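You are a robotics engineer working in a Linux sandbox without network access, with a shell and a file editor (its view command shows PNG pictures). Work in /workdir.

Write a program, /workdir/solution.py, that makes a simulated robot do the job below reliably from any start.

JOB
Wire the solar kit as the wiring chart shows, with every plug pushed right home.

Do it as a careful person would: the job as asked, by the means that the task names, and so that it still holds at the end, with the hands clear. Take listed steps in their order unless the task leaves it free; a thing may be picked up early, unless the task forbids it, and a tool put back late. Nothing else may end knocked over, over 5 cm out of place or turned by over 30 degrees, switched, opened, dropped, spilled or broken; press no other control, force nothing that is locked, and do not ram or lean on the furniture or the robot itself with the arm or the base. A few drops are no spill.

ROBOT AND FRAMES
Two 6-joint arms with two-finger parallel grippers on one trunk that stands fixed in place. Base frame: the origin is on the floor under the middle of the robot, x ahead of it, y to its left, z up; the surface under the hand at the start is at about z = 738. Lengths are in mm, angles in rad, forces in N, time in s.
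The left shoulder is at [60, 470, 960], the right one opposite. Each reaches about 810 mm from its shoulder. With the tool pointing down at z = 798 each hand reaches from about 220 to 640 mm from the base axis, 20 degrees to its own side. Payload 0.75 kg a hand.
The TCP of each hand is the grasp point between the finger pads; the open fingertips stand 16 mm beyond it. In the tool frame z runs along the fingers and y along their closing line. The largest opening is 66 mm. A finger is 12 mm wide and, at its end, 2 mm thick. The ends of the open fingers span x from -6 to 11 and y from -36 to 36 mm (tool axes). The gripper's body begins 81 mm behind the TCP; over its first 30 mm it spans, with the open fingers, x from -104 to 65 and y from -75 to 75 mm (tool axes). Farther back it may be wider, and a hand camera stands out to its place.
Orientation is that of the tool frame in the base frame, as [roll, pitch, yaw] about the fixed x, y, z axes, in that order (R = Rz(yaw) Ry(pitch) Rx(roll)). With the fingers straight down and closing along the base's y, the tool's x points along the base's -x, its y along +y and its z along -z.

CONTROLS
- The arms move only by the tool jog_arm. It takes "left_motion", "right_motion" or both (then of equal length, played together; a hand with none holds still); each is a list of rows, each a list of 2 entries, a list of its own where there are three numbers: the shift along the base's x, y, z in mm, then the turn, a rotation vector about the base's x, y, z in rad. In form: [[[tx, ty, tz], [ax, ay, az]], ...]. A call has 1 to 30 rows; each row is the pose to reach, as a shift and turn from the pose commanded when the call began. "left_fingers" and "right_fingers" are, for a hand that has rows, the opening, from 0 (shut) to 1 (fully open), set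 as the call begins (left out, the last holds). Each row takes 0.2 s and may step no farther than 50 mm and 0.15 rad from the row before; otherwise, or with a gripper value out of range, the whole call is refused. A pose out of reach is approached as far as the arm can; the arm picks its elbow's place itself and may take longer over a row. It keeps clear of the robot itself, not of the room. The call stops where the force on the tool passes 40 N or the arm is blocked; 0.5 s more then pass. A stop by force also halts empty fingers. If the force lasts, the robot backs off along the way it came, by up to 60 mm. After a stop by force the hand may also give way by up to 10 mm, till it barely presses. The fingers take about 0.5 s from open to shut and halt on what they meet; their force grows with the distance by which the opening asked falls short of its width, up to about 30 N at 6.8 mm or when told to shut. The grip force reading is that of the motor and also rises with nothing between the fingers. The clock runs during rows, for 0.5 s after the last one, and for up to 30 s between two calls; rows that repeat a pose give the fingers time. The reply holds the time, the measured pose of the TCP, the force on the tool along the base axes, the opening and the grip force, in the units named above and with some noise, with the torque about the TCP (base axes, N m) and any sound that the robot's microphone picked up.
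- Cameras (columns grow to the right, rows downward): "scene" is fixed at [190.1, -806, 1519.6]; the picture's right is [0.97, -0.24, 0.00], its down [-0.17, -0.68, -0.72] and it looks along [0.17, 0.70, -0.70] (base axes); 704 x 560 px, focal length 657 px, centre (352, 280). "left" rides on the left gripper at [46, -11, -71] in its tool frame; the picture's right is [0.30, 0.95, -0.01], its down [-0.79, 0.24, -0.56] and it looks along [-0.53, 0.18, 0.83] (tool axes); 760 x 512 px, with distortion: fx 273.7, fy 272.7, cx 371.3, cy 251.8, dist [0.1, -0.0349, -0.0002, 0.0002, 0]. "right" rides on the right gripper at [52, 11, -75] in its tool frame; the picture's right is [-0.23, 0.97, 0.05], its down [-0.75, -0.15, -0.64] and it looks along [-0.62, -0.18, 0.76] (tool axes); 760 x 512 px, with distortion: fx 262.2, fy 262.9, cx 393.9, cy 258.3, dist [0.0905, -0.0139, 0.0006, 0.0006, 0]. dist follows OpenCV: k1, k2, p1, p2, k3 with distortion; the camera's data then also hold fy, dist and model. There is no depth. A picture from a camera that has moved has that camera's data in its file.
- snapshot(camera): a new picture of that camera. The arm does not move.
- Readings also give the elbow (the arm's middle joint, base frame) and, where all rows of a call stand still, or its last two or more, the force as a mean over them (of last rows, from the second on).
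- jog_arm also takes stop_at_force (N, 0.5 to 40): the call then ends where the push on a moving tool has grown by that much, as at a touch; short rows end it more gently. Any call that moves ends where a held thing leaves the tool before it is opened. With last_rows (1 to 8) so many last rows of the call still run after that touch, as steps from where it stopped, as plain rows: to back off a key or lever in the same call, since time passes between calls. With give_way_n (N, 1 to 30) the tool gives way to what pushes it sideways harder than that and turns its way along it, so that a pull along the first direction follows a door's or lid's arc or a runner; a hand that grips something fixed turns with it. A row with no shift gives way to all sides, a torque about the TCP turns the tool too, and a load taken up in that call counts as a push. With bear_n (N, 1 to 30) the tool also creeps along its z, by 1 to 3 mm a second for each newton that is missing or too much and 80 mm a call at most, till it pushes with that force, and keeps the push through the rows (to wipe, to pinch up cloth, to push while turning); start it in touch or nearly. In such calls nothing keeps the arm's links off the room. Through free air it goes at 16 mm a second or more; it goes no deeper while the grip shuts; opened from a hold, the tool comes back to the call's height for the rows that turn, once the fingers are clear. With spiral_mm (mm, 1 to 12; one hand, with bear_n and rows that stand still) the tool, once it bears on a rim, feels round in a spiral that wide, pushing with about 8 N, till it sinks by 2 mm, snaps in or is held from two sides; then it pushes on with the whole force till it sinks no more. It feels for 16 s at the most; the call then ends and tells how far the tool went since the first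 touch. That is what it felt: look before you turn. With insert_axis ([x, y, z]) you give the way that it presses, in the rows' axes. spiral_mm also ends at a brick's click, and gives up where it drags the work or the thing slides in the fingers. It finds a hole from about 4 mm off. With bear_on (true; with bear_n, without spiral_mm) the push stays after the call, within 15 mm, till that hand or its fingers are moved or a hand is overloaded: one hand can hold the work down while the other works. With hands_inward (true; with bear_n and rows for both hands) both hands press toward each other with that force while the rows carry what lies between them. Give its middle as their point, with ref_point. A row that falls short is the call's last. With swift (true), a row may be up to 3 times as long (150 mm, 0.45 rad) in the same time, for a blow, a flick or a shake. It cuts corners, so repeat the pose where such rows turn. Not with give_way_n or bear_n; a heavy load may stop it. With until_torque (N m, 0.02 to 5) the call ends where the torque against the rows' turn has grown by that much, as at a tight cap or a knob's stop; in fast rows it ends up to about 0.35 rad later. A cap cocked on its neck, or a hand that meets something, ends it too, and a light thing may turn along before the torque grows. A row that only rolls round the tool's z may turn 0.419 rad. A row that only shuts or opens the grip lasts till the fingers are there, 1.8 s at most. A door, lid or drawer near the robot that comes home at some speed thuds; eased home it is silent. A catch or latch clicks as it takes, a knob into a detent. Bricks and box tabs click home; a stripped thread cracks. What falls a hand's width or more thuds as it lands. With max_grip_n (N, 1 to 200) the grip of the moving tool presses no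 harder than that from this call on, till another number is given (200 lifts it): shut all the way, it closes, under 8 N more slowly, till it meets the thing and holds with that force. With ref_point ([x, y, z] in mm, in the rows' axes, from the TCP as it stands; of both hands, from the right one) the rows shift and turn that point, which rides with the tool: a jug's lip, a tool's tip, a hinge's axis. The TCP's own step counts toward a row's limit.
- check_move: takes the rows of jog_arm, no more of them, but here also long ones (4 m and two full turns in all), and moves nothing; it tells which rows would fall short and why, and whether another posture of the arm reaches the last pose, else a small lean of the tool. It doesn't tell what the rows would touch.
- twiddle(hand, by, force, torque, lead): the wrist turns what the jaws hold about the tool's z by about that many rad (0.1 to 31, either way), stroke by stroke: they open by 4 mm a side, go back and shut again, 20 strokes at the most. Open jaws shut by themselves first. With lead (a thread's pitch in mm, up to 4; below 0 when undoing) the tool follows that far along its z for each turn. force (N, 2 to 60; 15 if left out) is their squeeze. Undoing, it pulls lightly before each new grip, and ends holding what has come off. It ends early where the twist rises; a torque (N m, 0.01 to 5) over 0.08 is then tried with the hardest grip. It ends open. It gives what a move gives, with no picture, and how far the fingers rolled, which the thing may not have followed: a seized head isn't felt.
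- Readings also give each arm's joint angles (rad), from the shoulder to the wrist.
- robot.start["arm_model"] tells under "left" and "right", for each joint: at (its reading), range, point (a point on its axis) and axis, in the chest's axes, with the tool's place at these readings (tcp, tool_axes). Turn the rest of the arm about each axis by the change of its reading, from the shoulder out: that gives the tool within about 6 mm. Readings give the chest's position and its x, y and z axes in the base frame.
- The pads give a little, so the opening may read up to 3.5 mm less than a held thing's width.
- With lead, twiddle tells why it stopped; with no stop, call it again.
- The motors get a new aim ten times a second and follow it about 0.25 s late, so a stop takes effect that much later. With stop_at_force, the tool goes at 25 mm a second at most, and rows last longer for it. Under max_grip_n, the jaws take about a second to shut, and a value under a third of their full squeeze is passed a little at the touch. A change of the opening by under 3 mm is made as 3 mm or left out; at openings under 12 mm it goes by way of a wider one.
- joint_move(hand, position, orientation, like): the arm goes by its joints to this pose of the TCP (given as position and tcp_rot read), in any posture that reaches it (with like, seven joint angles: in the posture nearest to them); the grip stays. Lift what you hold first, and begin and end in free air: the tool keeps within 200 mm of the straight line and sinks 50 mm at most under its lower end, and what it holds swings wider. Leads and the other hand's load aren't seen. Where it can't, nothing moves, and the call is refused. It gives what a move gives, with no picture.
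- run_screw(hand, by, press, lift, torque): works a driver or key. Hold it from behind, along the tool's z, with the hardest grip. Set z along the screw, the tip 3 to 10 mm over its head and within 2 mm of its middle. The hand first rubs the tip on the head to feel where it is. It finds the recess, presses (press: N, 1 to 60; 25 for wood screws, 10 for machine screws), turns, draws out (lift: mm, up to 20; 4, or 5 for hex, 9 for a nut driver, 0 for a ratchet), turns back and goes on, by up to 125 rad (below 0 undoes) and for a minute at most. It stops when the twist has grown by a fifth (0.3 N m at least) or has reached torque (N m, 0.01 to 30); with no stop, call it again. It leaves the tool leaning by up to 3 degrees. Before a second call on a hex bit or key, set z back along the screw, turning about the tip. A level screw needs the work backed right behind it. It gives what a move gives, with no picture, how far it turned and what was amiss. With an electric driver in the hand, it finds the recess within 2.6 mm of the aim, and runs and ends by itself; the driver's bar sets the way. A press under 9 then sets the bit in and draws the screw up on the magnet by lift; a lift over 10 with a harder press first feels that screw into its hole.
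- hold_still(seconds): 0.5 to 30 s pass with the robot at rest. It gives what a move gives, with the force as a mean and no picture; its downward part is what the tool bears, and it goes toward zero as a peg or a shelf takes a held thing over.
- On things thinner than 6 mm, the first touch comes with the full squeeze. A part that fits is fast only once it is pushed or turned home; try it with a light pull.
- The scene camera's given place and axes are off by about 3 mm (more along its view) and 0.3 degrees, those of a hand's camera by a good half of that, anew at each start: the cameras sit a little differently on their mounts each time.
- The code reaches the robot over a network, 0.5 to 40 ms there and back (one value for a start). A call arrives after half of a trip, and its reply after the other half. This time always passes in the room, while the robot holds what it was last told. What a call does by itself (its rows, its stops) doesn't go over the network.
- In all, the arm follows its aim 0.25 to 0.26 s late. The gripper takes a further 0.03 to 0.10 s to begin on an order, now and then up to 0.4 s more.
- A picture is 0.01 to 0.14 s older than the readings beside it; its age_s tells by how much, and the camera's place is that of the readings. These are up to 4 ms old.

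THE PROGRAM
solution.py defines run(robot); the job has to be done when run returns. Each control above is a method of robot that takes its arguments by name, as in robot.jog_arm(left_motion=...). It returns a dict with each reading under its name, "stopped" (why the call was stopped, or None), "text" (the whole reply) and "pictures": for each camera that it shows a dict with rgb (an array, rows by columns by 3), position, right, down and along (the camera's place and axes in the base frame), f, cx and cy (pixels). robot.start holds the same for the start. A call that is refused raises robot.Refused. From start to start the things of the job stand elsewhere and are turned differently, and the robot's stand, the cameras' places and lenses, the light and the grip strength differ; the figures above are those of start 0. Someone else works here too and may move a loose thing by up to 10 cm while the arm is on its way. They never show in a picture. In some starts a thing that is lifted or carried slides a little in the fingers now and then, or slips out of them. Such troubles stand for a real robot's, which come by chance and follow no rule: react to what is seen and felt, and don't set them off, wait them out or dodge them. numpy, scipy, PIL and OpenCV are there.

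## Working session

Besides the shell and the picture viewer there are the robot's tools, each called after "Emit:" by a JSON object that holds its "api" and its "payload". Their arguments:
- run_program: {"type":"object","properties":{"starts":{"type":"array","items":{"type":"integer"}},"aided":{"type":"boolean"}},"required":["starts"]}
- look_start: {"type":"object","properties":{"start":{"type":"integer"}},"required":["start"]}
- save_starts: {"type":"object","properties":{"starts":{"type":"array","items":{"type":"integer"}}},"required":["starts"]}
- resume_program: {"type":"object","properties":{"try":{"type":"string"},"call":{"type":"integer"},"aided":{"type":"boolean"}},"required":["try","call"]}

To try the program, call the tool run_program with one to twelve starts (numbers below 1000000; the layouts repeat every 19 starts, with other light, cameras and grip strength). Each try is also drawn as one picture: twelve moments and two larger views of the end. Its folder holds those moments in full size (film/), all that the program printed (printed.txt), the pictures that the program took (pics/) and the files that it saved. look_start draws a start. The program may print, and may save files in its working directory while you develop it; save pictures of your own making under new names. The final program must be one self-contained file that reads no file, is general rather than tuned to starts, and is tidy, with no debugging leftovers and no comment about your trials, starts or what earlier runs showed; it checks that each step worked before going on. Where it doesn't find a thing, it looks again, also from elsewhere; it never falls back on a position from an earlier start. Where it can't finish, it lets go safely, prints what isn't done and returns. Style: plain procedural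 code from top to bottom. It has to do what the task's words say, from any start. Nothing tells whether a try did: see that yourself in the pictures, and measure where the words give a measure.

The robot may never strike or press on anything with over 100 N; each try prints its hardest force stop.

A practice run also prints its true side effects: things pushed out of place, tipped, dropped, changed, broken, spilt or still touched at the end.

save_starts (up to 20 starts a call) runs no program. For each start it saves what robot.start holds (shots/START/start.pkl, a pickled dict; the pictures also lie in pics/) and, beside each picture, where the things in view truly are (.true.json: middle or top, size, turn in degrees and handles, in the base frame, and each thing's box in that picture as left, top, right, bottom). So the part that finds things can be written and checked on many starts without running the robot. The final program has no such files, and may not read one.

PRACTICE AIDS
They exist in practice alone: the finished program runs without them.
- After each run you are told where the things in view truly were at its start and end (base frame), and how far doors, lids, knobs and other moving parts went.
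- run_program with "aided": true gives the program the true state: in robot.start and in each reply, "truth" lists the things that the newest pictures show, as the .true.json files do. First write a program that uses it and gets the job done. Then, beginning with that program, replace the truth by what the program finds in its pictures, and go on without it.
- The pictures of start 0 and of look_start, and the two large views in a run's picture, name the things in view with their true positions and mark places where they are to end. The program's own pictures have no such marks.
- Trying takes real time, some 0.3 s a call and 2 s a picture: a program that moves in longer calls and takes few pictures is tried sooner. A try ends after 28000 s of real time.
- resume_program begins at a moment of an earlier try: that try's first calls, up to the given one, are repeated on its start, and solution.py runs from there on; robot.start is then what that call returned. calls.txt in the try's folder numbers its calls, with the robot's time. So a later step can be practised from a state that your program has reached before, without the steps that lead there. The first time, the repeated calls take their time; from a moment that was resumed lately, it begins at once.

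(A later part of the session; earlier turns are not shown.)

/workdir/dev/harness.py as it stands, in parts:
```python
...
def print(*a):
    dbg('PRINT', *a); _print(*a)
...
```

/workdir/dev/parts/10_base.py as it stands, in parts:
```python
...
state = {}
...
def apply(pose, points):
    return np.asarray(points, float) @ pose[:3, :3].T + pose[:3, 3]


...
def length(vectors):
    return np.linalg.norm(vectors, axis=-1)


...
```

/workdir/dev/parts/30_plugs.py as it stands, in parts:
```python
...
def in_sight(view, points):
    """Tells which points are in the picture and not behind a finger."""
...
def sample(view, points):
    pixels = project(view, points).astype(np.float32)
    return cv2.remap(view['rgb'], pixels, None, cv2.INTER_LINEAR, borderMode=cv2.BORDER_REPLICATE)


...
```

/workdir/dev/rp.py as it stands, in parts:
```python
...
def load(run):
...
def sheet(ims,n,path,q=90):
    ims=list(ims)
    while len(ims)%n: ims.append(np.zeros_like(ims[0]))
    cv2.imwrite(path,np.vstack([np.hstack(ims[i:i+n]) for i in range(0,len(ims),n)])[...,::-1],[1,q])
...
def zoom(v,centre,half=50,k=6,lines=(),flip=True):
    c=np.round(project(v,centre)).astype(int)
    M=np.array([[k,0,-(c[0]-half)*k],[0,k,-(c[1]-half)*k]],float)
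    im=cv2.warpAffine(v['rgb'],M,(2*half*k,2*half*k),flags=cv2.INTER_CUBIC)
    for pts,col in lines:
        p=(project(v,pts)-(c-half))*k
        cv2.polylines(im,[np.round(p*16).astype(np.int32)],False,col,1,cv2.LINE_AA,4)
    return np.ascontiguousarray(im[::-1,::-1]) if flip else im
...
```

```bash
cd /workdir && cat dev/parts/50_act.py dev/parts/60_run.py dev/harness.py dev/mk.sh dev/ed.py dev/rp.py dev/exp4.py
```

```text
# ---------------------------------------------------------------- handling a plug

def go_to(hand, joints):
    if joints is None:
        raise RuntimeError('out of reach')
    travel(hand, joints)


def pick_up(hand, colour, plug, tilt):
    """Takes a plug off the table after a close look. Gives the tool's pose in the plug's axes."""
    for _ in range(3):
        go_to(hand, way_down(hand, plug @ grip(tilt)))
        view = look(hand)
        table = table_maps([view], plug[:2, 3], (130, 130))
        found = find_plugs([view], table, colour)
        if not found:
            raise RuntimeError('the plug is not there')
        before, plug = plug, min(found, key=lambda pose: length(pose[:3, 3] - plug[:3, 3]))
        if length(gap(plug, before)[3:]) < 20 and abs(gap(plug, before)[2]) < 0.25:
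            break
    _, along, left, right = finger_room(table, colour, plug)
    dbg('pick', plug, along, left, right)
    target = plug @ shift(y=(left - right) / 2) @ grip(tilt, along)
    glide(hand, shift(z=18) @ target, width=PLUG_WIDTH[colour] + left + right)
    glide(hand, target, 50)
    dbg('down', gap(pose_now(hand), target)[3:])
    state['holding'] = True
    set_fingers(hand, 0)
    place = (inverse(plug) @ pose_now(hand))[:3, 3]
    glide(hand, above(target))
    dbg('lifted', state['now'][hand + '_width'], place - grip(tilt, along)[:3, 3])
    if state['now'][hand + '_width'] < 1.5:
        raise RuntimeError('nothing in the fingers')
    return tool_at(place[0], 0, place[2], 0, tilt)


def let_go(hand):
    """Opens the fingers a little and draws them off the plug."""
    set_fingers(hand, min(66, state['now'][hand + '_width'] + 14))
    state['holding'] = False
    glide(hand, above(pose_now(hand)))
    set_fingers(hand, 66)


def lay_down(hand, tool):
    go_to(hand, way_down(hand, tool))
    glide(hand, shift(z=1) @ tool)
    let_go(hand)


def pin_place(hand, socket, tool):
    """Where the held plug's tip is, from the mouth of the socket."""
    return apply(pose_now(hand) @ inverse(tool), (PIN_TIP, 0, 0)) - state['sockets'][socket]


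def move_pin(hand, socket, tool, place, speed=60.0, push=0.0):
    glide(hand, at_socket(socket, *place) @ tool, speed, push=push, point=apply(inverse(tool), (PIN_TIP, 0, 0)))
    return pin_place(hand, socket, tool)


def poke(hand, socket, tool, face, aim):
    """Touches the device with the pin. Gives the place where the pin comes to rest."""
    move_pin(hand, socket, tool, (face - 8, *aim))
    a = move_pin(hand, socket, tool, (face - 2, *aim), 20)
    b = move_pin(hand, socket, tool, (face + 3, *aim), 15, 4)
    dbg('poke', np.array(aim), a, b)
    return b


def find_hole(hand, socket, tool):
    """Feels for the face, then pokes where the hole is likeliest till the pin goes in. Gives the depth of the face."""
    face = poke(hand, socket, tool, 1, (0, 8))[0]
    places = np.mgrid[-7:7.1:0.5, -7:7.1:0.5].reshape(2, -1).T
    catch = np.exp(-(length(places[:, None] - places) / 1.8) ** 3)
    belief = (1 + length(places / (1.5, 2)) ** 2 / 3) ** -2.5
    for _ in range(16):
        place = poke(hand, socket, tool, face, places[np.argmax(catch @ belief)])
        if place[0] > face + 1.8:
            return face
        belief *= 1 - 0.9 * np.exp(-(length(places - place[1:]) / 1.8) ** 3)
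    return None


def push_home(hand, socket, tool, face):
    """Pushes harder and harder along the socket till the plug snaps in."""
    place, snapped = pin_place(hand, socket, tool), 'snap' in state['now']['text']
    line = place[1:]
    for push in (9, 14, 19, 24, 28, 31, 34):
        if snapped or length(state['now'][hand + '_force']) > 36:
            break
        place = move_pin(hand, socket, tool, (place[0] + 1.5, *line), push=push)
        snapped = 'snap' in state['now']['text']
        dbg('push', push, place - (face, 0, 0), state['work'][:3, :3] @ state['now'][hand + '_force'])
    move_pin(hand, socket, tool, (place[0], *line))
    return snapped


def plug_in(hand, colour, socket, tool):
    """Carries the held plug to its socket and pushes it home. Tells whether it went home."""
    joints = way_in(hand, socket, tool)
    if joints is None or abs(state['now'][hand + '_width'] + 1.5 - PLUG_WIDTH[colour]) > 2:
        return False
    travel(hand, joints)
    for _ in range(2):
        view = look(hand)
        score, plug = fit_plug([view], colour, view['tool'] @ inverse(tool), IN_HAND, held=True)
        dbg('in hand', score, gap(tool @ inverse(view['tool']) @ plug, np.eye(4)) * [57, 57, 57, 1, 1, 1], view['width'], plug_colours([view], plug))
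        tool = inverse(plug) @ view['tool']
        if score < 0.45:
            return False
        face = find_hole(hand, socket, tool)
        if face is not None and push_home(hand, socket, tool, face):
            let_go(hand)
            return True
        place = pin_place(hand, socket, tool)
        move_pin(hand, socket, tool, (-12, *place[1:]), 30)
        move_pin(hand, socket, tool, (-30, 0, 25))
    return False


def do_step(table, step):
    """Takes a plug to its socket, or lays it where it can be taken better."""
    hand, colour, tilt = step['hand'], step['colour'], step['tilt']
    tool = pick_up(hand, colour, step['plug'], tilt)
    if 'spot' in step:
        lay_down(hand, step['spot'] @ grip(tilt))
    elif plug_in(hand, colour, step['socket'], tool):
        state['plugged'].add(step['socket'])
    else:
        choice = choose_spot(table, colour, step['others'], [(hand, tilt)])
        lay_down(hand, (choice[2] if choice else step['plug']) @ grip(tilt))


def recover(hand):
    """After a step that went wrong: lets go of what the hand holds, low over the table, and lifts the hand."""
    for _ in range(3):
        try:
            swing(hand, joints_now(hand))
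            tool = pose_now(hand)
            if state['holding'] and state['now'][hand + '_width'] > 1.5:
                tool = shift(min(0, -70 - tool[0, 3])) @ tool
                glide(hand, tool, 60)
                glide(hand, shift(z=3 - apply(tool, GRIPPER)[:, 2].min()) @ tool)
            if tool[2, 3] < 120:
                let_go(hand)
            set_fingers(hand, 66)
            break
        except (RuntimeError, state['robot'].Refused):
            state['holding'] = False
    state['holding'] = False


# ---------------------------------------------------------------- the job

def visit(hand, pose, bend=1):
    """Takes a picture from this pose. Gives a list with that view, or an empty one if the hand can't get there."""
    joints = joints_for(hand, pose, bend)
    if (joints < JOINT_LOW).any() or (joints > JOINT_HIGH).any():
        dbg('skip', hand, pose, joints)
        return []
    try:
        travel(hand, joints)
    except (RuntimeError, state['robot'].Refused):
        return []
    return [look(hand)]


def station(hand, x, y, z, yaw, tilt):
    """A tool pose with y counted from the robot's middle, and y and yaw toward the hand's own side."""
    return tool_at(x, apply(state['work'], (300, 0, 738))[1] + SIDE[hand] * y, z, SIDE[hand] * yaw, tilt)


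def survey():
    """Looks round with both hands, calibrates the arms and finds the sockets. Tells whether all were found."""
    views = []
    for hand in SIDE:
        views += visit(hand, station(hand, 310, 480, 270, 0, 5))
    for hand in SIDE:
        for pose in ((320, 330, 260, 0, 10), (320, 180, 250, -25, 5), (330, 40, 250, 0, 10), (350, 30, 160, -30, 35),
                     (340, 150, 160, 15, 35), (330, 330, 170, -40, 25), (320, 450, 200, 10, 10)):
            views += visit(hand, station(hand, *pose))
    update_map(views)
    for attempt in range(3):
        for hand in SIDE:
            for x, y, z, yaw, tilt, bend in ((-110, 240, 110, -30, 30, 1), (-110, 30, 90, 0, 40, 1), (-110, 130, 90, 10, 45, 1),
                                             (-100, 150, 90, -10, 45, -1), (-100, 280, 90, 0, 50, -1), (-100, 420, 100, 0, 50, -1),
                                             (-195, 380, 270, 0, 12, 1)):
                views += visit(hand, station(hand, x, y + 45 * attempt, z + 10 * attempt, yaw, tilt), bend)
        row = update_map(views)
        dbg('row', row[:, 0], np.diff(row[:, 1]), row[:, 2])
        if len(row) == len(SOCKET_NAMES):
            middle = shift(y=row[:, 1].mean())
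            move_work_frame(middle, views)
            state['sockets'] = apply(inverse(middle), row)
            return True
    return False


def scan_table(hand):
    """Looks the table over, from further places while plugs of the next lead are missing. Gives its maps and the plugs."""
    views = []
    for number, (x, z, tilt) in enumerate(((-195, 270, 12), (-230, 270, -8), (-140, 200, 20), (-190, 200, 5))):
        for arm, y in ((hand, 60), (hand, 380), (OTHER[hand], 380)):
            views += visit(arm, station(arm, x, y + 15 * state['doubt'] * state['chance'].random(), z, 0, tilt))
        table = table_maps(views, (-155, 0), (350, 1140))
        plugs = {colour: find_plugs(views, table, colour) for colour in LEADS}
        wanted = [colour for colour in LEADS if not state['plugged'].issuperset(LEADS[colour])]
        if plugs[wanted[0]] and number >= state['doubt']:
            break
    return table, plugs


def check_sockets():
    """Looks at the sockets from near by, and keeps as plugged those that show their plug right home."""
    views = []
    for hand, y in (('left', 40), ('left', 330), ('right', -40), ('right', -330)):
        views += visit(hand, tool_at(-100, y, 140, 0, 28))
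        if abs(y) > 100:
            visit(hand, station(hand, -195, 380, 270, 0, 12))
    for colour, sockets in LEADS.items():
        for socket in sockets:
            home = at_socket(socket, SOCKET_DEPTH)
            score, plug = fit_plug(views, colour, home, IN_SOCKET)
            dbg('check', socket, score, gap(plug, home)[3:])


def run(robot):
    state.clear()
    state.update(robot=robot, now=robot.start, work=shift(z=-738), error=dict.fromkeys(SIDE, NO_ERROR), push=0,
                 holding=False, plugged=set(), missed=[], heard=[], chance=np.random.default_rng(0))
    state['aim'] = {hand: joints_now(hand) for hand in SIDE}
    state['camera'] = {hand: inverse(pose_read(hand)) @ camera_read(robot.start['pictures'][hand]) for hand in SIDE}
    if not survey():
        print('Not done: the sockets were not found.')
        return
    wire()


def wire():
    hand, state['doubt'] = 'left', 0
    for _ in range(16):
        if len(state['plugged']) == len(SOCKET_NAMES):
            break
        checkpoint()
        table, plugs = scan_table(hand)
        step = choose_step(table, plugs)
        dbg('STEP', plugs, {k: v for k, v in (step or {}).items() if k not in ('others', 'grips')})
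        if step is None:
            state['doubt'] += 1
            if state['doubt'] > 3:
                break
            continue
        hand = step['hand']
        try:
            do_step(table, step)
            state['doubt'] = 0
        except (RuntimeError, state['robot'].Refused) as trouble:
            print(f"Trying again with the {step['colour']} lead: {trouble}")
            state['missed'].append(step['plug'][:3, 3])
            recover(hand)
    visit(hand, station(hand, -195, 380, 270, 0, 12))
    check_sockets()
    missing = [name for socket, name in enumerate(SOCKET_NAMES) if socket not in state['plugged']]
    print('Not done: no plug is home in ' + ', '.join(missing) if missing else 'All eight plugs are home.')


# ---- development harness
import pickle as _pickle, traceback as _tb, copy as _copy
np.set_printoptions(precision=1, suppress=True, linewidth=200)
_run = run
_lines = []; _points = {}
_KEYS = ('error', 'work', 'camera', 'sockets', 'command', 'plugged', 'missed', 'push', 'holding', 'chance', 'extra')
def _fmt(v):
    if isinstance(v, np.ndarray) and v.shape == (4, 4): return '(%.0f %.0f %.0f°)' % (v[0, 3], v[1, 3], np.degrees(np.arctan2(v[1, 0], v[0, 0])))
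    if isinstance(v, dict): return '{' + ' '.join(f'{k}:{_fmt(x)}' for k, x in v.items()) + '}'
    if isinstance(v, (list, tuple)): return '[' + ' '.join(map(_fmt, v)) + ']'
    if isinstance(v, (float, np.floating)): return '%.2f' % v
    if isinstance(v, np.ndarray): return '[' + ' '.join('%.1f' % x for x in v.ravel()) + ']'
    return str(v)
def dbg(*a):
    _lines.append('#%d t%.0f ' % (len(state['robot'].log) - 1, state['now']['time']) + ' '.join(map(_fmt, a)))
def checkpoint():
    _points[len(state['robot'].log) - 1] = _copy.deepcopy({k: v for k, v in state.items() if k not in ('robot', 'now')}); dbg('checkpoint')
class _Rec:
    def __init__(s, robot):
        s.r = robot; s.start = robot.start; s.Refused = robot.Refused; s.log = []; s.add('start', {}, robot.start)
    def add(s, n, a, r):
        d = dict(r); d['pictures'] = {c: {k: v for k, v in p.items() if k != 'rgb'} for c, p in r.get('pictures', {}).items()}
        s.log.append((n, a, d))
    def __getattr__(s, n):
        def f(**a):
            try: r = getattr(s.r, n)(**a)
            except s.Refused as e:
                s.log.append((n, a, str(e))); dbg('REFUSED', n, e); raise
            s.add(n, a, r)
            extra = [l for l in r['text'].split('\n') if not l.startswith(('left_', 'right_', 'chest', 'time', 'taken', 'stops so')) and 'joints allow' not in l]
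            if extra and n != 'check_move': dbg('TEXT', extra)
            return r
        return f
_print = print
def print(*a):
    dbg('PRINT', *a); _print(*a)
def run(robot):
    rec = _Rec(robot)
    try:
        if 'RESUME' in globals():
            state.update(_pickle.load(open(f'/workdir/runs/{RESUME[0]}/points.pkl', 'rb'))[RESUME[1]]); state.update(robot=rec, now=rec.start)
            globals().get('resumed', wire)()
        else: _run(rec)
    except Exception: print(_tb.format_exc())
    finally:
        _pickle.dump(rec.log, open('log.pkl', 'wb')); _pickle.dump(_points, open('points.pkl', 'wb'))
        _pickle.dump({k: v for k, v in state.items() if k not in ('robot', 'now')}, open('state.pkl', 'wb'))
        open('dbg.txt', 'w').write('\n'.join(_lines) + '\n')
#!/bin/bash
cd /workdir; cat dev/parts/*.py $@ dev/harness.py > solution.py; python3 -m py_compile solution.py
def edit(name,*pairs):
    import glob
    p=glob.glob('/workdir/dev/parts/'+name+'*')[0]; s=open(p).read()
    for a,b in pairs:
        if isinstance(a,tuple):
            i=s.index(a[0]); j=s.index(a[1],i) if a[1] else len(s); s=s[:i]+b+s[j:]
        else:
            assert a in s,a; s=s.replace(a,b)
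    open(p,'w').write(s)
import glob,pickle,os,json,sys
for _f in sorted(glob.glob('/workdir/dev/parts/*.py')): exec(compile(open(_f).read(),_f,'exec'))
np.set_printoptions(precision=2,suppress=True,linewidth=200)
time.sleep=lambda s:None
class _Fake:
    def snapshot(s,camera): return s.reply
def load(run):
    d=glob.glob(f'/workdir/runs/{run}')[0]
    log=pickle.load(open(d+'/log.pkl','rb')); state.clear(); state.update(pickle.load(open(d+'/state.pkl','rb')))
    pics=[p for p in sorted(glob.glob(d+'/pics/*.png'),key=lambda p:int(os.path.basename(p).split('_')[0])) if not os.path.basename(p).startswith('000')]
    state['robot']=_Fake(); V=[]; k=0; T={}
    for i,(n,a,r) in enumerate(log):
        if isinstance(r,str): continue
        if n=='snapshot':
            c=a['camera']; p=pics[k]; k+=1
            if c=='scene': continue
            r['pictures'][c]['rgb']=cv2.imread(p)[...,::-1]
            state['robot'].reply=r; v=look(c); v['call']=i; v['truth']=r.get('truth'); v['time']=state['now']['time']; V.append(v)
            for t in r.get('truth') or []: T[(t['name'],tuple(t['centre']))]=t
        elif 'left_position' in r: state['now']=r
    return V,[T[k] for k in sorted(T)],log
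def sheet(ims,n,path,q=90):
    ims=list(ims)
    while len(ims)%n: ims.append(np.zeros_like(ims[0]))
    cv2.imwrite(path,np.vstack([np.hstack(ims[i:i+n]) for i in range(0,len(ims),n)])[...,::-1],[1,q])
SURVEYS=sorted([os.path.basename(p) for p in glob.glob('/workdir/runs/00[89]_*')],key=lambda s:int(s.split('start')[1]))
def zoom(v,centre,half=50,k=6,lines=(),flip=True):
    c=np.round(project(v,centre)).astype(int)
    M=np.array([[k,0,-(c[0]-half)*k],[0,k,-(c[1]-half)*k]],float)
    im=cv2.warpAffine(v['rgb'],M,(2*half*k,2*half*k),flags=cv2.INTER_CUBIC)
    for pts,col in lines:
        p=(project(v,pts)-(c-half))*k
        cv2.polylines(im,[np.round(p*16).astype(np.int32)],False,col,1,cv2.LINE_AA,4)
    return np.ascontiguousarray(im[::-1,::-1]) if flip else im
def plug_lines(P,w=13,col=(255,0,255)):
    L=[]; a=np.linspace(0,2*np.pi,25)
    for x in (-15,15): L.append([[x,sy*w/2,sz*6] for sy,sz in [(1,1),(1,-1),(-1,-1),(-1,1),(1,1)]])
    for sy,sz in [(1,1),(1,-1),(-1,-1),(-1,1)]: L.append([[x,sy*w/2,sz*6] for x in (-15,15)])
    for x,r in ((25,2.75),(-25,3.25)): L.append(np.c_[a*0+x,r*np.cos(a),r*np.sin(a)])
    return [(apply(P,l),col) for l in L]
def ring_lines(s,col=(0,255,0)):
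    a=np.linspace(0,2*np.pi,25); return [(s+np.c_[a*0,r*np.cos(a),r*np.sin(a)],col) for r in (3.25,7.25)]
_h=open('/workdir/dev/harness.py').read(); exec(_h[_h.index('def _fmt'):_h.index('def dbg')])
VERBOSE=False
def dbg(*a):
    if VERBOSE: print(' '.join(map(_fmt,a)))

RESUME=('019_start1',152)
def resumed():
    h='left'; socket=1; state['heard']=[]; state['aim']={a:joints_now(a) for a in SIDE}
    tool=grip(45); place=pin_place(h,socket,tool); dbg('start',place)
    tool=shift(*(place-[2.9,.7,.9]))@tool; tool=shift(25)@turn('y',np.radians(3.8))@turn('z',np.radians(-1.8))@shift(-25)@tool
    swing(h,joints_now(h)); place=pin_place(h,socket,tool); dbg('start',place,57*gap(pose_now(h),at_socket(1,0)@tool)[:3])
    line=np.array([.7,.9]); point=apply(inverse(tool),(PIN_TIP,0,0))
    def sway(depth,push,a,n=8):
        P=[frame(None,state['sockets'][socket]+(depth,*line))@turn('y',a*np.sin(t))@turn('z',a*np.sin(2*t))@shift(-PIN_TIP)@tool for t in np.arange(1,n+1)*2*np.pi/n]
        trace(h,P,None,push,point)
    for a in (.06,0,.03,.1,0):
        dbg('AMP',a); state['heard']=[]
        for push in (6,9,12,15,18,21,24):
            sway(place[0]+1.5,push,a); place=pin_place(h,socket,tool)
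            dbg(push,place,57*gap(pose_now(h),at_socket(1,0)@tool)[:3],state['work'][:3,:3]@state['now'][h+'_force'],np.array(state['now'][h+'_torque'])*10)
            if state['heard']: break
        sway(place[0],0,0,4); place=pin_place(h,socket,tool); state['heard']=[]
        for push in (-4,-7,-10,-13,-16,-19):
            sway(place[0]-1,push,.06); place=pin_place(h,socket,tool); dbg(push,place)
            if place[0]<4: break
        move_pin(h,socket,tool,(-3,*line)); place=move_pin(h,socket,tool,(3,*line),15,4)
```

View /workdir/start0/pics/000_scene.png

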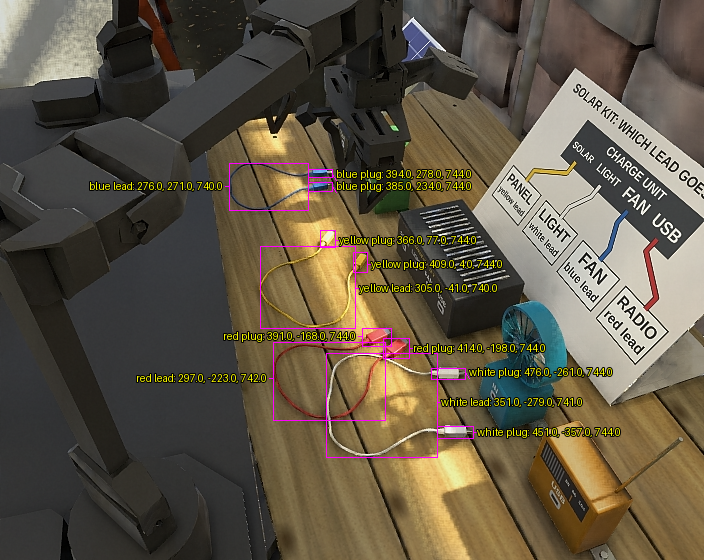

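```bash
cd /workdir && ls runs/019_start0 runs/019_start0/film | head -40; cat dev/sc.py dev/ih.py dev/t20.py; grep -v "guess\|checkpoint" runs/019_start0/dbg.txt | cut -c1-260 | head -70
```

```text
runs/019_start0:
calls.txt
dbg.txt
film
film.png
log.pkl
pics
points.pkl
printed.txt
solution.py
state.pkl

runs/019_start0/film:
00_0s.png
01_22s.png
02_53s.png
03_69s.png
04_101s.png
05_130s.png
06_169s.png
07_212s.png
08_262s.png
09_309s.png
10_384s.png
11_471s.png
# sc.py run "[calls]" scale : show the pictures of these calls
exec(open('/workdir/dev/rp.py').read())
V,T,log=load(sys.argv[1]+'*' if '_' not in sys.argv[1] else sys.argv[1])
idx=eval(sys.argv[2]); sc=float(sys.argv[3]) if len(sys.argv)>3 else .5
ims=[]
for v in V:
    if v['call'] in idx:
        im=cv2.resize(v['rgb'][::-1,::-1],None,fx=sc,fy=sc,interpolation=cv2.INTER_AREA)
        im=np.ascontiguousarray(im[int(170*sc):])
        cv2.putText(im,f"{v['hand']} #{v['call']} t{v['time']:.0f}",(3,14),0,.5,(0,255,0),1); ims.append(im)
if os.path.exists('/workdir/v/a.jpg'): os.remove('/workdir/v/a.jpg')
sheet(ims,min(len(ims),int(2/sc+.01)),'/workdir/v/a.jpg')
# ih.py run : crops of all in-hand pictures
exec(open('/workdir/dev/rp.py').read())
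ims=[]
for run in sys.argv[1:]:
  V,T,log=load(run)
  for v in V:
    if v['width']<30:
        im=zoom(v,apply(v['tool'],[8,0,8]),75,2)
        cv2.putText(im,f"{run[9:]} {v['hand'][0]} #{v['call']} w{v['width']}",(3,14),0,.5,(0,255,0),1); ims.append(im)
if os.path.exists('/workdir/v/a.jpg'): os.remove('/workdir/v/a.jpg')
sheet(ims,6,'/workdir/v/a.jpg')
exec(open('/workdir/dev/rp.py').read())
GT=pickle.load(open('/workdir/dev/gt.pkl','rb'))
for r in SURVEYS:
    state.clear(); state.update(pickle.load(open(f'/workdir/runs/{r}/state.pkl','rb')))
    if len(state['sockets'])!=8: print(r,'sockets',len(state['sockets'])); continue
    m=shift(y=state['sockets'][:,1].mean()); state['work']=inverse(m)@state['work']; state['sockets']=apply(inverse(m),state['sockets'])
    state.update(plugged=set(),missed=[],chance=np.random.default_rng(0))
    line=r[9:]+' '
    for s in range(8):
        line+=f'{s}:'+' '.join(h[0].upper()+''.join('%x'%(t//5) for t in TILTS if t>=20 and way_in(h,s,grip(t)) is not None) for h in SIDE if any(way_in(h,s,grip(t)) is not None for t in TILTS))+' | '
    print(line)
    line='     '
    for c,P in GT[r]:
        P=inverse(m)@P
        line+=c[0]+_fmt(P)+' '.join(h[0].upper()+''.join('%x'%(t//5) for t in TILTS if way_down(h,P@grip(t)) is not None) for h in SIDE if any(way_down(h,P@grip(t)) is not None for t in TILTS))+' '
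    print(line)
    bad=[]
    for h in SIDE:
        for x,z,t in ((-195, 270, 12), (-230, 270, -8), (-140, 200, 20), (-190, 200, 5)):
            for y in (60,380):
                q=joints_for(h,station(h,x,y,z,0,t),1)
                if (q<JOINT_LOW).any() or (q>JOINT_HIGH).any(): bad.append((h,x,y,q.round(1)))
        for y in (40,330):
                q=joints_for(h,tool_at(-100,y*SIDE[h],140,0,28),1)
                if (q<JOINT_LOW).any() or (q>JOINT_HIGH).any(): bad.append((h,'chk',y,q.round(1)))
    if bad: print('     BAD',bad)
#53 t59 TEXT [right hand out of reach, approached as far as the arm can: row 10 (row 10: the arm can't take that pose from this posture; short by 13.0 mm and 0.07 rad)]
#60 t69 row [0.1 0.2 -0.0 -0.1 -0.2 -0.3 -0.1 0.3] [-160.1 -174.9 -50.0 -50.0 -49.9 -175.0 -160.4] [40.2 39.8 39.8 39.9 39.8 39.7 39.6 39.2]
#65 t84 STEP {blue:[(-74 329 -2°) (-61 372 -10°)] white:[(-62 -267 -20°) (-29 -172 -17°)] red:[(-84 -103 22°) (-105 -73 11°)] yellow:[(-71 97 45°)]} {colour:blue plug:(-74 329 -2°) hand:left tilt:20 spot:(-180 20 0°)}
#67 t90 pick (-73 329 -2°) 1 7 7
#69 t94 down [0.1 -0.4 1.9]
#71 t96 lifted 11.90 [1.0 1.3 2.0]
#81 t109 STEP {blue:[(-69 328 67°) (-178 19 -27°)] white:[(-61 -267 -20°) (-105 174 46°)] red:[(-84 -104 23°) (-104 -73 12°)] yellow:[(-71 97 46°)]} {colour:blue plug:(-178 19 -27°) socket:4 hand:right tilt:20}
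#83 t115 pick (-179 20 -28°) -3 7 7
#85 t118 down [1.0 0.6 1.7]
#87 t121 lifted 11.90 [0.5 0.6 1.4]
#89 t123 in hand 0.85 [0.7 6.8 -0.0 -2.9 0.7 2.8] 11.90 {yellow:0.00 white:0.25 blue:0.73 red:0.00 glare:0.05}
#92 t127 poke [0.0 8.0] [-1.7 0.6 7.9] [-1.0 0.8 7.5]
#95 t130 poke [0.0 0.0] [-2.8 1.4 0.8] [0.9 0.8 -0.1]
#96 t132 push 9 [2.9 1.1 0.0] [-9.2 -1.4 -0.1]
#97 t133 push 14 [4.5 1.3 -0.3] [-13.3 0.9 -1.0]
#98 t133 TEXT [heard: snap]
#98 t134 push 19 [8.6 1.2 -0.0] [-12.9 1.9 -4.5]
#107 t142 STEP {blue:[(-73 318 74°)] white:[(-62 -267 -20°) (-31 -172 -17°)] red:[(-84 -104 23°) (-103 -73 10°)] yellow:[(-72 97 45°)]} {colour:blue plug:(-73 318 74°) hand:left tilt:45 spot:(-80 40 0°)}
#109 t150 pick (-73 320 75°) 1 2 2
#111 t153 down [0.7 -1.2 2.4]
#113 t156 lifted 11.90 [-0.9 -1.4 2.4]
#123 t169 STEP {blue:[(-82 42 -7°)] white:[(-62 -267 -22°) (-31 -172 -19°)] red:[(-84 -104 24°) (-103 -73 13°)] yellow:[(-71 97 45°)]} {colour:red plug:(-84 -104 24°) socket:7 hand:right tilt:45}
#125 t176 pick (-82 -103 24°) 1 7 7
#127 t179 down [-0.0 -0.1 1.9]
#129 t181 lifted 16.80 [1.0 0.2 1.8]
#131 t185 in hand 0.74 [0.8 0.5 -2.3 -2.8 0.3 0.7] 16.80 {yellow:0.00 white:0.04 blue:0.00 red:0.45 glare:0.10}
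#134 t188 poke [0.0 8.0] [-1.4 0.2 8.2] [-1.0 -0.6 4.1]
#137 t192 poke [0.0 0.0] [-3.5 -0.0 -0.2] [1.4 -0.1 0.5]
#138 t193 push 9 [3.7 -0.2 0.7] [-9.9 -0.5 0.3]
#139 t194 push 14 [4.7 -0.0 0.3] [-14.3 0.2 -0.7]
#140 t194 TEXT [heard: snap]
#140 t195 push 19 [7.5 -0.2 0.6] [-15.0 -0.8 -4.3]
#149 t206 STEP {blue:[(-82 41 -7°)] white:[(-62 -267 -19°) (-27 -173 -16°)] red:[(-113 -73 44°)] yellow:[(-71 97 46°)]} {colour:red plug:(-113 -73 44°) socket:5 hand:right tilt:45}
#151 t212 pick (-113 -72 45°) -8 7 2
#153 t215 down [0.5 -0.1 2.5]
#155 t218 lifted 16.80 [1.1 2.3 2.0]
#157 t221 in hand 0.79 [-0.3 -0.5 -0.3 2.5 -0.1 -0.7] 16.80 {yellow:0.00 white:0.05 blue:0.00 red:0.64 glare:0.15}
#160 t225 poke [0.0 8.0] [-1.3 0.7 8.6] [4.0 0.4 8.8]
#163 t228 poke [0.0 0.0] [2.1 -0.2 0.5] [6.4 0.0 0.7]
#164 t229 push 9 [4.0 0.4 0.7] [-11.0 -2.2 2.1]
#165 t230 push 14 [5.6 0.7 0.9] [-13.9 -1.5 -0.1]
#166 t230 TEXT [heard: snap]
#166 t231 push 19 [8.1 1.0 0.7] [-15.8 -1.7 -1.3]
#175 t240 STEP {blue:[(-83 42 -7°)] white:[(1 -196 -49°) (-62 -267 -17°)] red:[] yellow:[(-71 98 46°)]} {colour:blue plug:(-83 42 -7°) socket:6 hand:right tilt:45}
#177 t246 pick (-82 42 -8°) -3 7 7
#179 t248 down [0.7 -0.3 2.0]
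#181 t251 lifted 11.90 [0.9 1.2 2.2]
#183 t255 in hand 0.57 [-0.4 1.3 -0.5 2.7 0.0 0.1] 11.90 {yellow:0.00 white:0.00 blue:0.73 red:0.00 glare:0.00}
#186 t259 poke [0.0 8.0] [0.4 0.7 9.3] [4.8 0.8 9.6]
#189 t262 poke [0.0 0.0] [2.3 0.9 1.0] [7.4 0.6 0.3]
#190 t263 push 9 [3.6 0.5 0.1] [-12.4 -0.7 3.7]
#191 t264 push 14 [4.5 0.5 0.2] [-16.6 -0.7 4.1]
#192 t266 push 19 [5.3 0.8 0.1] [-20.9 -2.8 1.1]
#193 t267 push 24 [7.7 0.7 0.4] [-23.1 -1.1 -1.9]
#194 t267 TEXT [heard: snap]
#194 t268 push 28 [9.7 0.8 0.0] [-32.1 -2.3 3.5]
#203 t278 STEP {blue:[] white:[(2 -196 -48°) (-62 -267 -20°)] red:[] yellow:[(-72 97 47°)]} {colour:white plug:(-62 -267 -20°) socket:3 hand:right tilt:45}
#205 t283 pick (-61 -266 -18°) -3 7 3
#207 t286 down [-0.2 -1.9 1.4]
#209 t289 lifted 11.90 [1.2 0.7 1.3]
#211 t293 in hand 0.72 [0.2 -0.1 0.5 -0.9 0.9 0.4] 11.90 {yellow:0.00 white:0.70 blue:0.00 red:0.00 glare:0.23}
#214 t297 poke [0.0 8.0] [-1.7 0.1 7.6] [-1.4 2.4 6.0]
#217 t300 poke [0.0 0.0] [-3.2 0.2 -0.4] [0.5 0.9 0.9]
#218 t301 push 9 [2.8 1.1 0.8] [-9.9 -1.6 0.0]
#219 t302 push 14 [4.2 1.5 0.9] [-13.2 -2.7 0.7]
#220 t304 push 19 [4.5 1.5 0.9] [-18.8 -3.2 0.8]
#221 t304 TEXT [heard: snap]
#221 t305 push 24 [8.1 1.5 1.1] [-19.4 -1.1 -2.3]
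#230 t314 STEP {blue:[] white:[(1 -196 -48°)] red:[] yellow:[(-71 98 46°)]} {colour:yellow plug:(-71 98 46°) socket:2 hand:right tilt:50}
#232 t319 pick (-71 99 44°) -3 7 7
```

View /workdir/runs/019_start0/film.png

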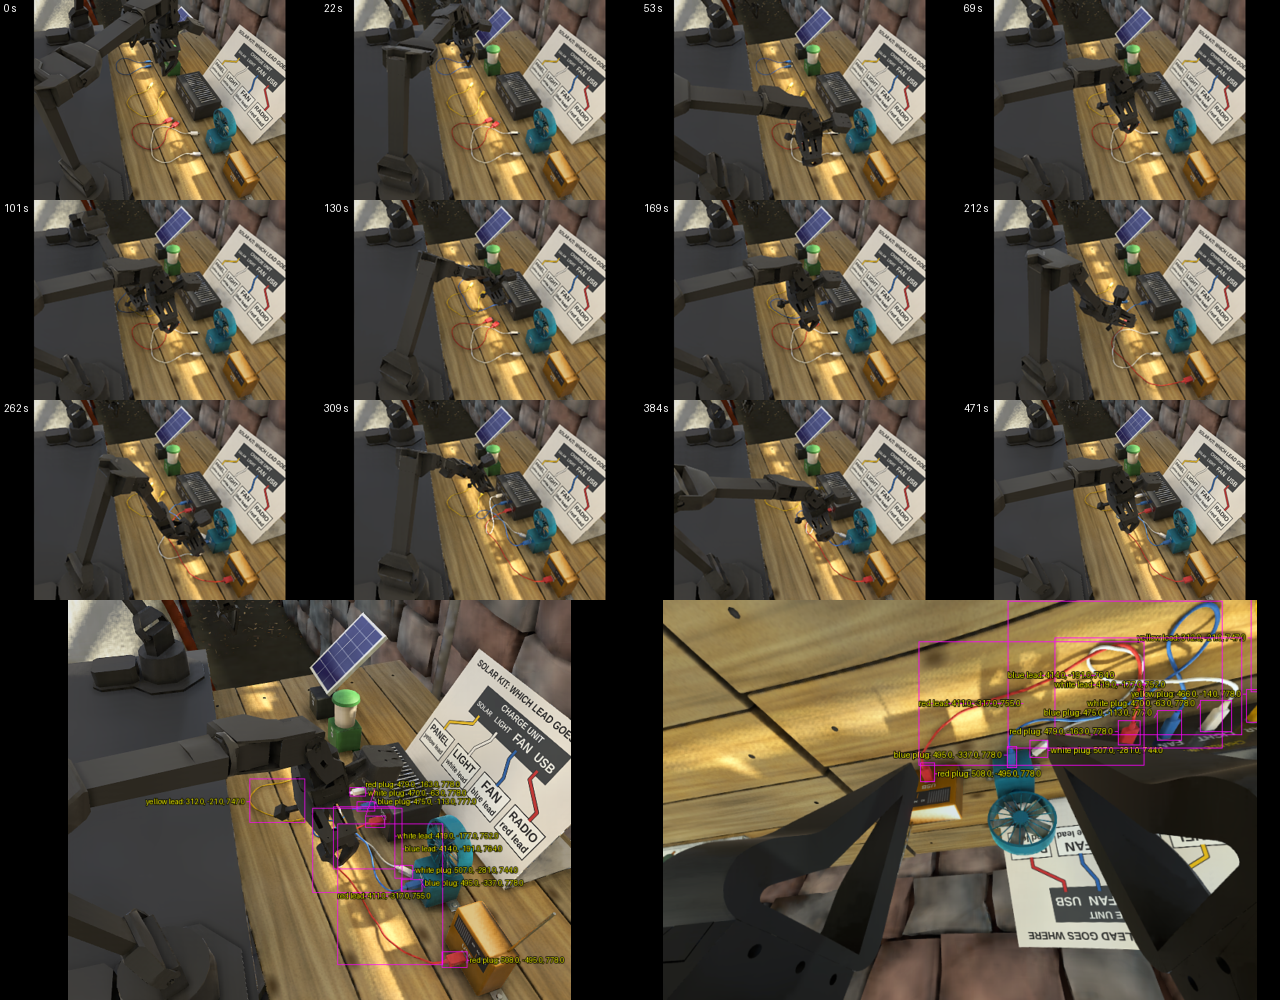

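```bash
cd /workdir && grep -v "guess\|checkpoint" runs/019_start0/dbg.txt | cut -c1-220 | tail -n +71 | head -40; python3 dev/t20.py 2>&1 | cut -c1-330 | head -24
```

```text
#234 t322 down [0.4 0.6 2.2]
#236 t324 lifted 11.90 [0.8 3.3 2.5]
#238 t327 in hand 0.81 [-1.9 0.0 -0.7 -3.0 0.5 0.6] 11.90 {yellow:0.67 white:0.02 blue:0.00 red:0.07 glare:0.10}
#241 t331 poke [0.0 8.0] [-1.5 0.3 7.4] [-1.3 3.1 6.2]
#244 t335 poke [0.0 0.0] [-3.9 0.0 0.3] [0.5 -0.0 0.2]
#247 t338 poke [0.0 -1.5] [-3.8 0.6 -0.8] [1.2 -0.2 0.0]
#248 t339 push 9 [3.6 0.1 0.3] [-11.7 -3.8 2.1]
#249 t340 push 14 [4.4 0.5 0.1] [-16.7 -6.8 3.5]
#250 t341 push 19 [5.2 0.8 0.3] [-18.7 -1.8 1.9]
#251 t341 TEXT [heard: snap]
#251 t343 push 24 [7.8 0.7 0.8] [-17.6 2.5 -2.0]
#260 t352 STEP {blue:[] white:[(2 -196 -48°)] red:[] yellow:[(-14 77 -1°)]} {}
#271 t364 STEP {blue:[] white:[(1 -194 -50°)] red:[] yellow:[(-14 77 170°)]} {}
#289 t386 STEP {blue:[] white:[(1 -195 -48°)] red:[] yellow:[(-13 78 -4°)]} {}
#313 t415 STEP {blue:[] white:[(1 -195 -49°)] red:[] yellow:[(-223 55 -39°)]} {colour:yellow plug:(-223 55 -39°) hand:left tilt:0 spot:(-140 280 0°)}
#315 t420 PRINT Trying again with the yellow lead: the plug is not there
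#344 t453 STEP {blue:[] white:[(1 -194 -48°)] red:[] yellow:[]} {}
#358 t470 check 4 0.80 [-1.6 0.2 0.0]
#358 t470 check 6 0.61 [-0.5 0.0 0.0]
#358 t470 check 1 0.30 [3.9 0.3 0.0]
#358 t470 check 3 0.85 [-0.6 0.0 0.0]
#358 t470 check 5 0.83 [0.4 -0.5 0.0]
#358 t470 check 7 0.80 [-0.9 1.8 0.0]
#358 t470 check 0 0.25 [3.9 -0.2 0.0]
#358 t470 check 2 0.88 [-0.9 -0.4 0.0]
#358 t470 PRINT Not done: no plug is home in panel, lamp
0 0:L98a7 | 1:L98a | 2:L98a764 R98a764 | 3:R98a764 | 4:R98a764 | 5:R98a764 | 6:R98a | 7:R98a | 
     y(-71 97 46°)L0 Ra76420 w(-28 -172 -20°)R98a76 w(-61 -266 -20°)R98a764 b(-74 329 -1°)L98a764 b(-62 372 -10°)L98a76 r(-84 -104 23°)R98a420 r(-104 -73 11°)R98a76420 
1 0:L98a | 1:L98a | 2:L98a764 | 3:L98a764 | 4:L98a R98a76 | 5:R98a764 | 6:R98a | 7:R9a | 
     y(-151 113 -24°)L98a76420-3 y(-178 3 -5°)L98a76420-3 R98a76420 w(-63 -401 -16°)R98a764 w(-23 -297 -30°)R98a b(-157 401 -42°)L98a76420-3-6 b(-183 321 -32°)L98720-3-6 r(-150 -170 17°)R98a76420-3 r(-192 -84 54°)L-6 R9a420-3 
2 0:L98a7 | 1:L98a | 2:R98a764 | 3:R98a764 | 4:R98a764 | 5:R98a764 | 6:R98a | 7:R98a | 
     y(-88 130 67°)Ra7642 y(-97 162 5°)L98a764 R98a76 w(-60 -278 -63°)R98a7642 w(-140 -365 -57°)R98a76420-3-6 b(-169 319 -8°)L98a76420-3 b(-74 361 -35°)L98a764 r(-127 -68 -2°)R98a76420 r(-121 -143 18°)R98a76420 
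     BAD [('left', 'chk', 40, array([ 1.1,  1.2,  0.2, -0.4,  1.4,  0.9]))]
3 0:L98a7 | 1:L98a | 2:R98a764 | 3:R98a764 | 4:R98a764 | 5:R98a764 | 6:R98a | 7:R98a | 
     y(-125 205 8°)L98a76420 R98a764 y(-100 105 42°)L0-3 Ra6420 w(-75 -223 65°)R98a76420 w(-218 -203 45°)R720-3-6 b(-102 237 -80°)L98a76420-3-6 b(-81 334 -101°)L20-3-6 r(-90 -16 29°)R98a420 r(-61 -120 -5°)R98a76420 
     BAD [('left', 'chk', 40, array([ 1.2,  1.2,  0.2, -0.5,  1.5,  1.2]))]
4 0:L98a7 | 1:L98a | 2:L98a764 R98a | 3:L98a R98a764 | 4:R98a764 | 5:R98a764 | 6:R98a | 7:R9a | 
     y(-163 107 -12°)L98a76420-3 R98764 y(-81 60 30°)R98a7642 w(-169 -282 -23°)R98a76420-3-6 w(-89 -359 -19°)R98a7642 b(-85 310 1°)L98a764 b(-116 238 -5°)L98a76420 b(-96 309 -168°)L0-3-6 r(-126 -157 -61°)R98a76420-3-6 r(-52 -47 -72°)L98a7 R20 
5 0:L9a | 1:L98a | 2:L98a764 | 3:L98a76 R98a76 | 4:R98a764 | 5:R98a764 | 6:R98a | 7:R98a7 | 
     y(-175 4 -7°)L98a76420 R98a76420-3 y(-141 118 -27°)L98a76420-3 w(-102 -297 15°)R98a720 w(-169 -203 31°)R98720-3-6 w(-181 -213 -134°) b(-243 262 -59°)L9876420-3-6 r(-105 -56 23°)R98a76420 r(-55 -219 -1°)R98a764 
6 0:L98a7 | 1:L98a | 2:L98a764 | 3:L98a76 R98a7 | 4:R98a764 | 5:R98a764 | 6:R98a | 7:R9a | 
     y(-150 49 6°)L98a76420-3 R98a7642 y(-107 92 -64°)L9a6420 w(-213 -344 -58°)R98a76420-3-6 w(-141 -281 -15°)R98a76420-3 b(-94 282 -23°)L98a742 b(-76 222 25°)L98a764 r(-24 -128 -15°)R98a7642 r(-63 -249 -30°)R98a764 
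7 0:L98a7 | 1:L98a | 2:L98a764 | 3:L98a764 R98a7 | 4:R98a76 | 5:R98a764 | 6:R98a | 7:Ra | 
     y(-37 187 47°)L98a7 y(-106 186 -22°)L98a76420-3 w(-194 -311 -35°)R98a76420-3-6 w(-164 -200 -34°)R98a76420-3-6 b(-63 337 -14°)L98a76 b(-79 268 -8°)L98a764 r(-122 -139 6°)R98a76420 r(-63 -137 43°)R98a76420 
8 0:L98a7 | 1:L98a | 2:R98a764 | 3:R98a764 | 4:R98a764 | 5:R98a764 | 6:R98a | 7:R98a | 
     y(-184 73 27°)R9876420-3 y(-184 181 33°)L98a76420-3-6 R98a76420 w(-48 -371 -11°)R98a w(-124 -296 -20°)R98a76420 b(-192 338 -12°)L98a76420-3-6 b(-196 233 -26°)L98a76420-3 r(-152 -106 10°)R98a76420-3 r(-63 -79 -48°)R98a76420 
     BAD [('left', 'chk', 40, array([ 1.1,  1.2,  0.2, -0.5,  1.4,  1. ]))]
9 0:L98a7 | 1:L98a | 2:L98a764 | 3:L98a764 R98a7 | 4:L98a76 R98a764 | 5:R98a764 | 6:R98a | 7:R9a | 
     y(-85 32 8°)L98a76420 R98a764 y(-131 137 45°)L98a76420-3 R9876 w(-23 -388 -18°)R98a7 w(-53 -317 -6°)R98a76 w(-66 -316 175°)R-3-6 b(-66 382 -23°)L98a7 b(-58 340 42°)L98a76 r(-87 -45 -35°)L98a764 R98a76420 r(-145 -127 -35°)L98a7 R98a76420-3 
10 0:L98a7 | 1:L98a | 2:L98a764 | 3:L98a764 | 4:L98a76 R98a7 | 5:R98a764 | 6:R98a | 7:Ra | 
```

```bash
cd /workdir && cat > dev/t27.py <<'E'
exec(open('/workdir/dev/rp.py').read())
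V,T,log=load('019_start0')
ims=[]
for v in V:
    if v['call'] in (131,157): ims.append(zoom(v,apply(v['tool'],[8,0,8]),50,4))
    if v['call']==125: ims.append(zoom(v,np.array([-82,-103,6]),50,4))
for s in (5,7,4):
    S=state['sockets'][s]
    c=[v for v in V if v['call']<120 and in_sight(v,S[None])[0]]
    v=min(c,key=lambda v:length(v['pose'][:3,3]-S)**2/abs(v['pose'][0,3]))
    ims.append(zoom(v,S,25,8))
sheet(ims,3,'/workdir/v/a.jpg')
E
python3 dev/t27.py; python3 - <<'E'
import json,glob
f=sorted(glob.glob('/workdir/shots/0/pics/*scene*.true.json'))[0]
for t in json.load(open(f)) if isinstance(json.load(open(f)),list) else json.load(open(f)).get('things'): print(t)
E
```

```text
{'name': 'yellow lead', 'centre': [305.0, -41.0, 740.0], 'corners': [[232.0, -13.0, 740.0], [296.0, -120.0, 740.0], [395.0, -14.0, 744.0], [352.0, 60.0, 744.0]], 'top_z': 744.0, 'box': [260, 246, 355, 328]}
{'name': 'yellow plug', 'centre': [366.0, 77.0, 744.0], 'size': [13.0, 12.0, 50.0], 'yaw': -40.0, 'tilt': 90, 'foot_top_z': [738.0, 750.0], 'box': [320, 230, 335, 247]}
{'name': 'yellow plug', 'centre': [409.0, 4.0, 744.0], 'size': [13.0, 12.0, 50.0], 'yaw': -39.0, 'tilt': 90, 'foot_top_z': [738.0, 750.0], 'box': [353, 252, 367, 272]}
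{'name': 'white lead', 'centre': [351.0, -279.0, 741.0], 'corners': [[290.0, -337.0, 742.0], [429.0, -352.0, 744.0], [454.0, -255.0, 744.0], [327.0, -199.0, 740.0]], 'top_z': 744.0, 'box': [326, 353, 437, 457]}
{'name': 'white plug', 'centre': [476.0, -261.0, 744.0], 'size': [13.0, 12.0, 50.0], 'yaw': -105.0, 'tilt': 90, 'foot_top_z': [738.0, 750.0], 'box': [431, 368, 465, 379]}
{'name': 'white plug', 'centre': [451.0, -357.0, 744.0], 'size': [13.0, 12.0, 50.0], 'yaw': -105.0, 'tilt': 90, 'foot_top_z': [738.0, 750.0], 'box': [437, 426, 473, 438]}
{'name': 'blue lead', 'centre': [276.0, 271.0, 740.0], 'corners': [[213.0, 250.0, 740.0], [273.0, 195.0, 740.0], [371.0, 281.0, 744.0], [251.0, 349.0, 740.0]], 'top_z': 744.0, 'box': [229, 163, 308, 210]}
{'name': 'blue plug', 'centre': [394.0, 278.0, 744.0], 'size': [13.0, 12.0, 50.0], 'yaw': -96.0, 'tilt': 90, 'foot_top_z': [738.0, 750.0], 'box': [308, 169, 332, 177]}
{'name': 'blue plug', 'centre': [385.0, 234.0, 744.0], 'size': [13.0, 12.0, 50.0], 'yaw': -87.0, 'tilt': 90, 'foot_top_z': [738.0, 750.0], 'box': [308, 182, 332, 191]}
{'name': 'red lead', 'centre': [297.0, -223.0, 742.0], 'corners': [[243.0, -262.0, 743.0], [324.0, -290.0, 745.0], [394.0, -209.0, 744.0], [244.0, -163.0, 740.0]], 'top_z': 745.0, 'box': [273, 342, 385, 420]}
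{'name': 'red plug', 'centre': [391.0, -168.0, 744.0], 'size': [18.0, 12.0, 49.0], 'yaw': -73.0, 'tilt': 90, 'foot_top_z': [738.0, 750.0], 'box': [362, 328, 391, 346]}
{'name': 'red plug', 'centre': [414.0, -198.0, 744.0], 'size': [18.0, 12.0, 49.0], 'yaw': -61.0, 'tilt': 89, 'foot_top_z': [738.0, 750.0], 'box': [383, 338, 409, 358]}
```

View /workdir/v/a.jpg

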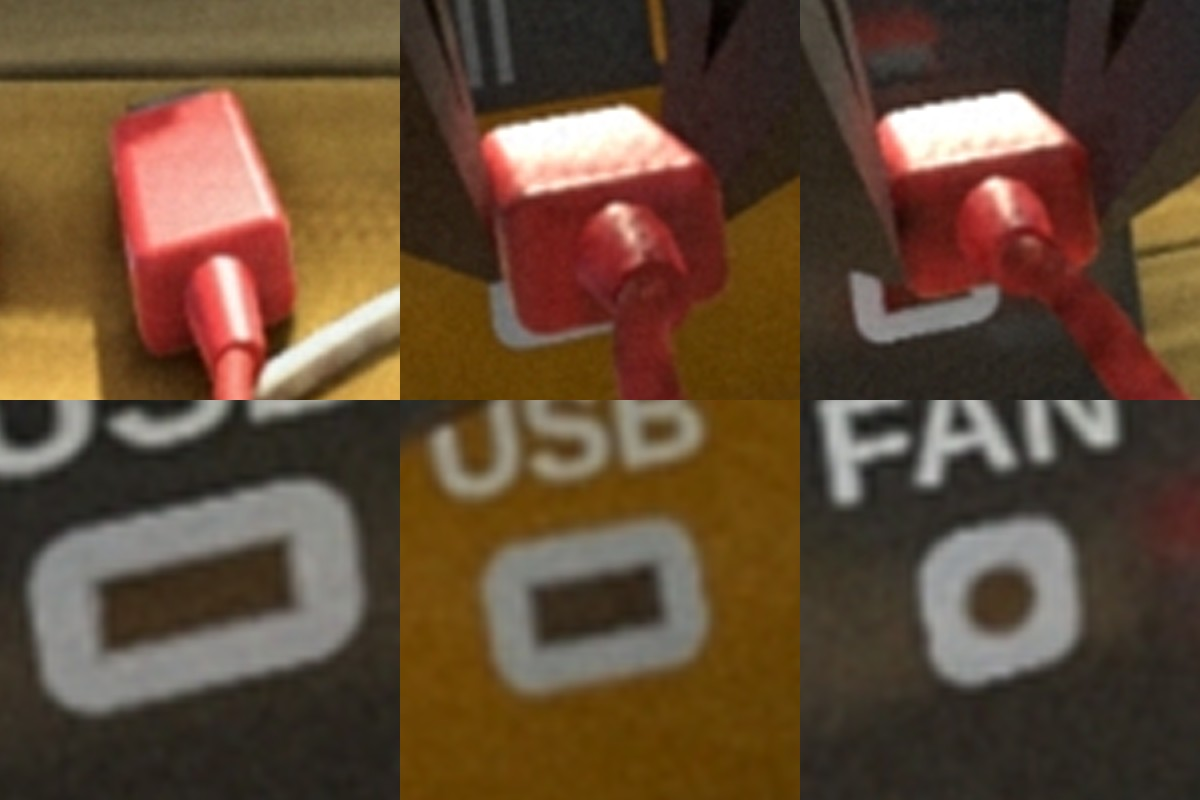

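```bash
cd /workdir && cat > dev/t27.py <<'E'
exec(open('/workdir/dev/rp.py').read())
ims=[]
for run in ('019_start0','019_start1'):
  V,T,log=load(run)
  for s in range(8):
    S=state['sockets'][s]
    c=[v for v in V if v['call']<62 and in_sight(v,S+np.array([[0,10,10],[0,-10,10]])).all()]
    v=min(c,key=lambda v:length(v['pose'][:3,3]-S)**2/abs(v['pose'][0,3]))
    z,y=np.mgrid[14:-14:150j,14:-14:150j]
    ims.append(sample(v,S+np.dstack([0*y,y,z])))
sheet(ims,8,'/workdir/v/a.jpg')
E
python3 dev/t27.py
```

```text
(no output)
```

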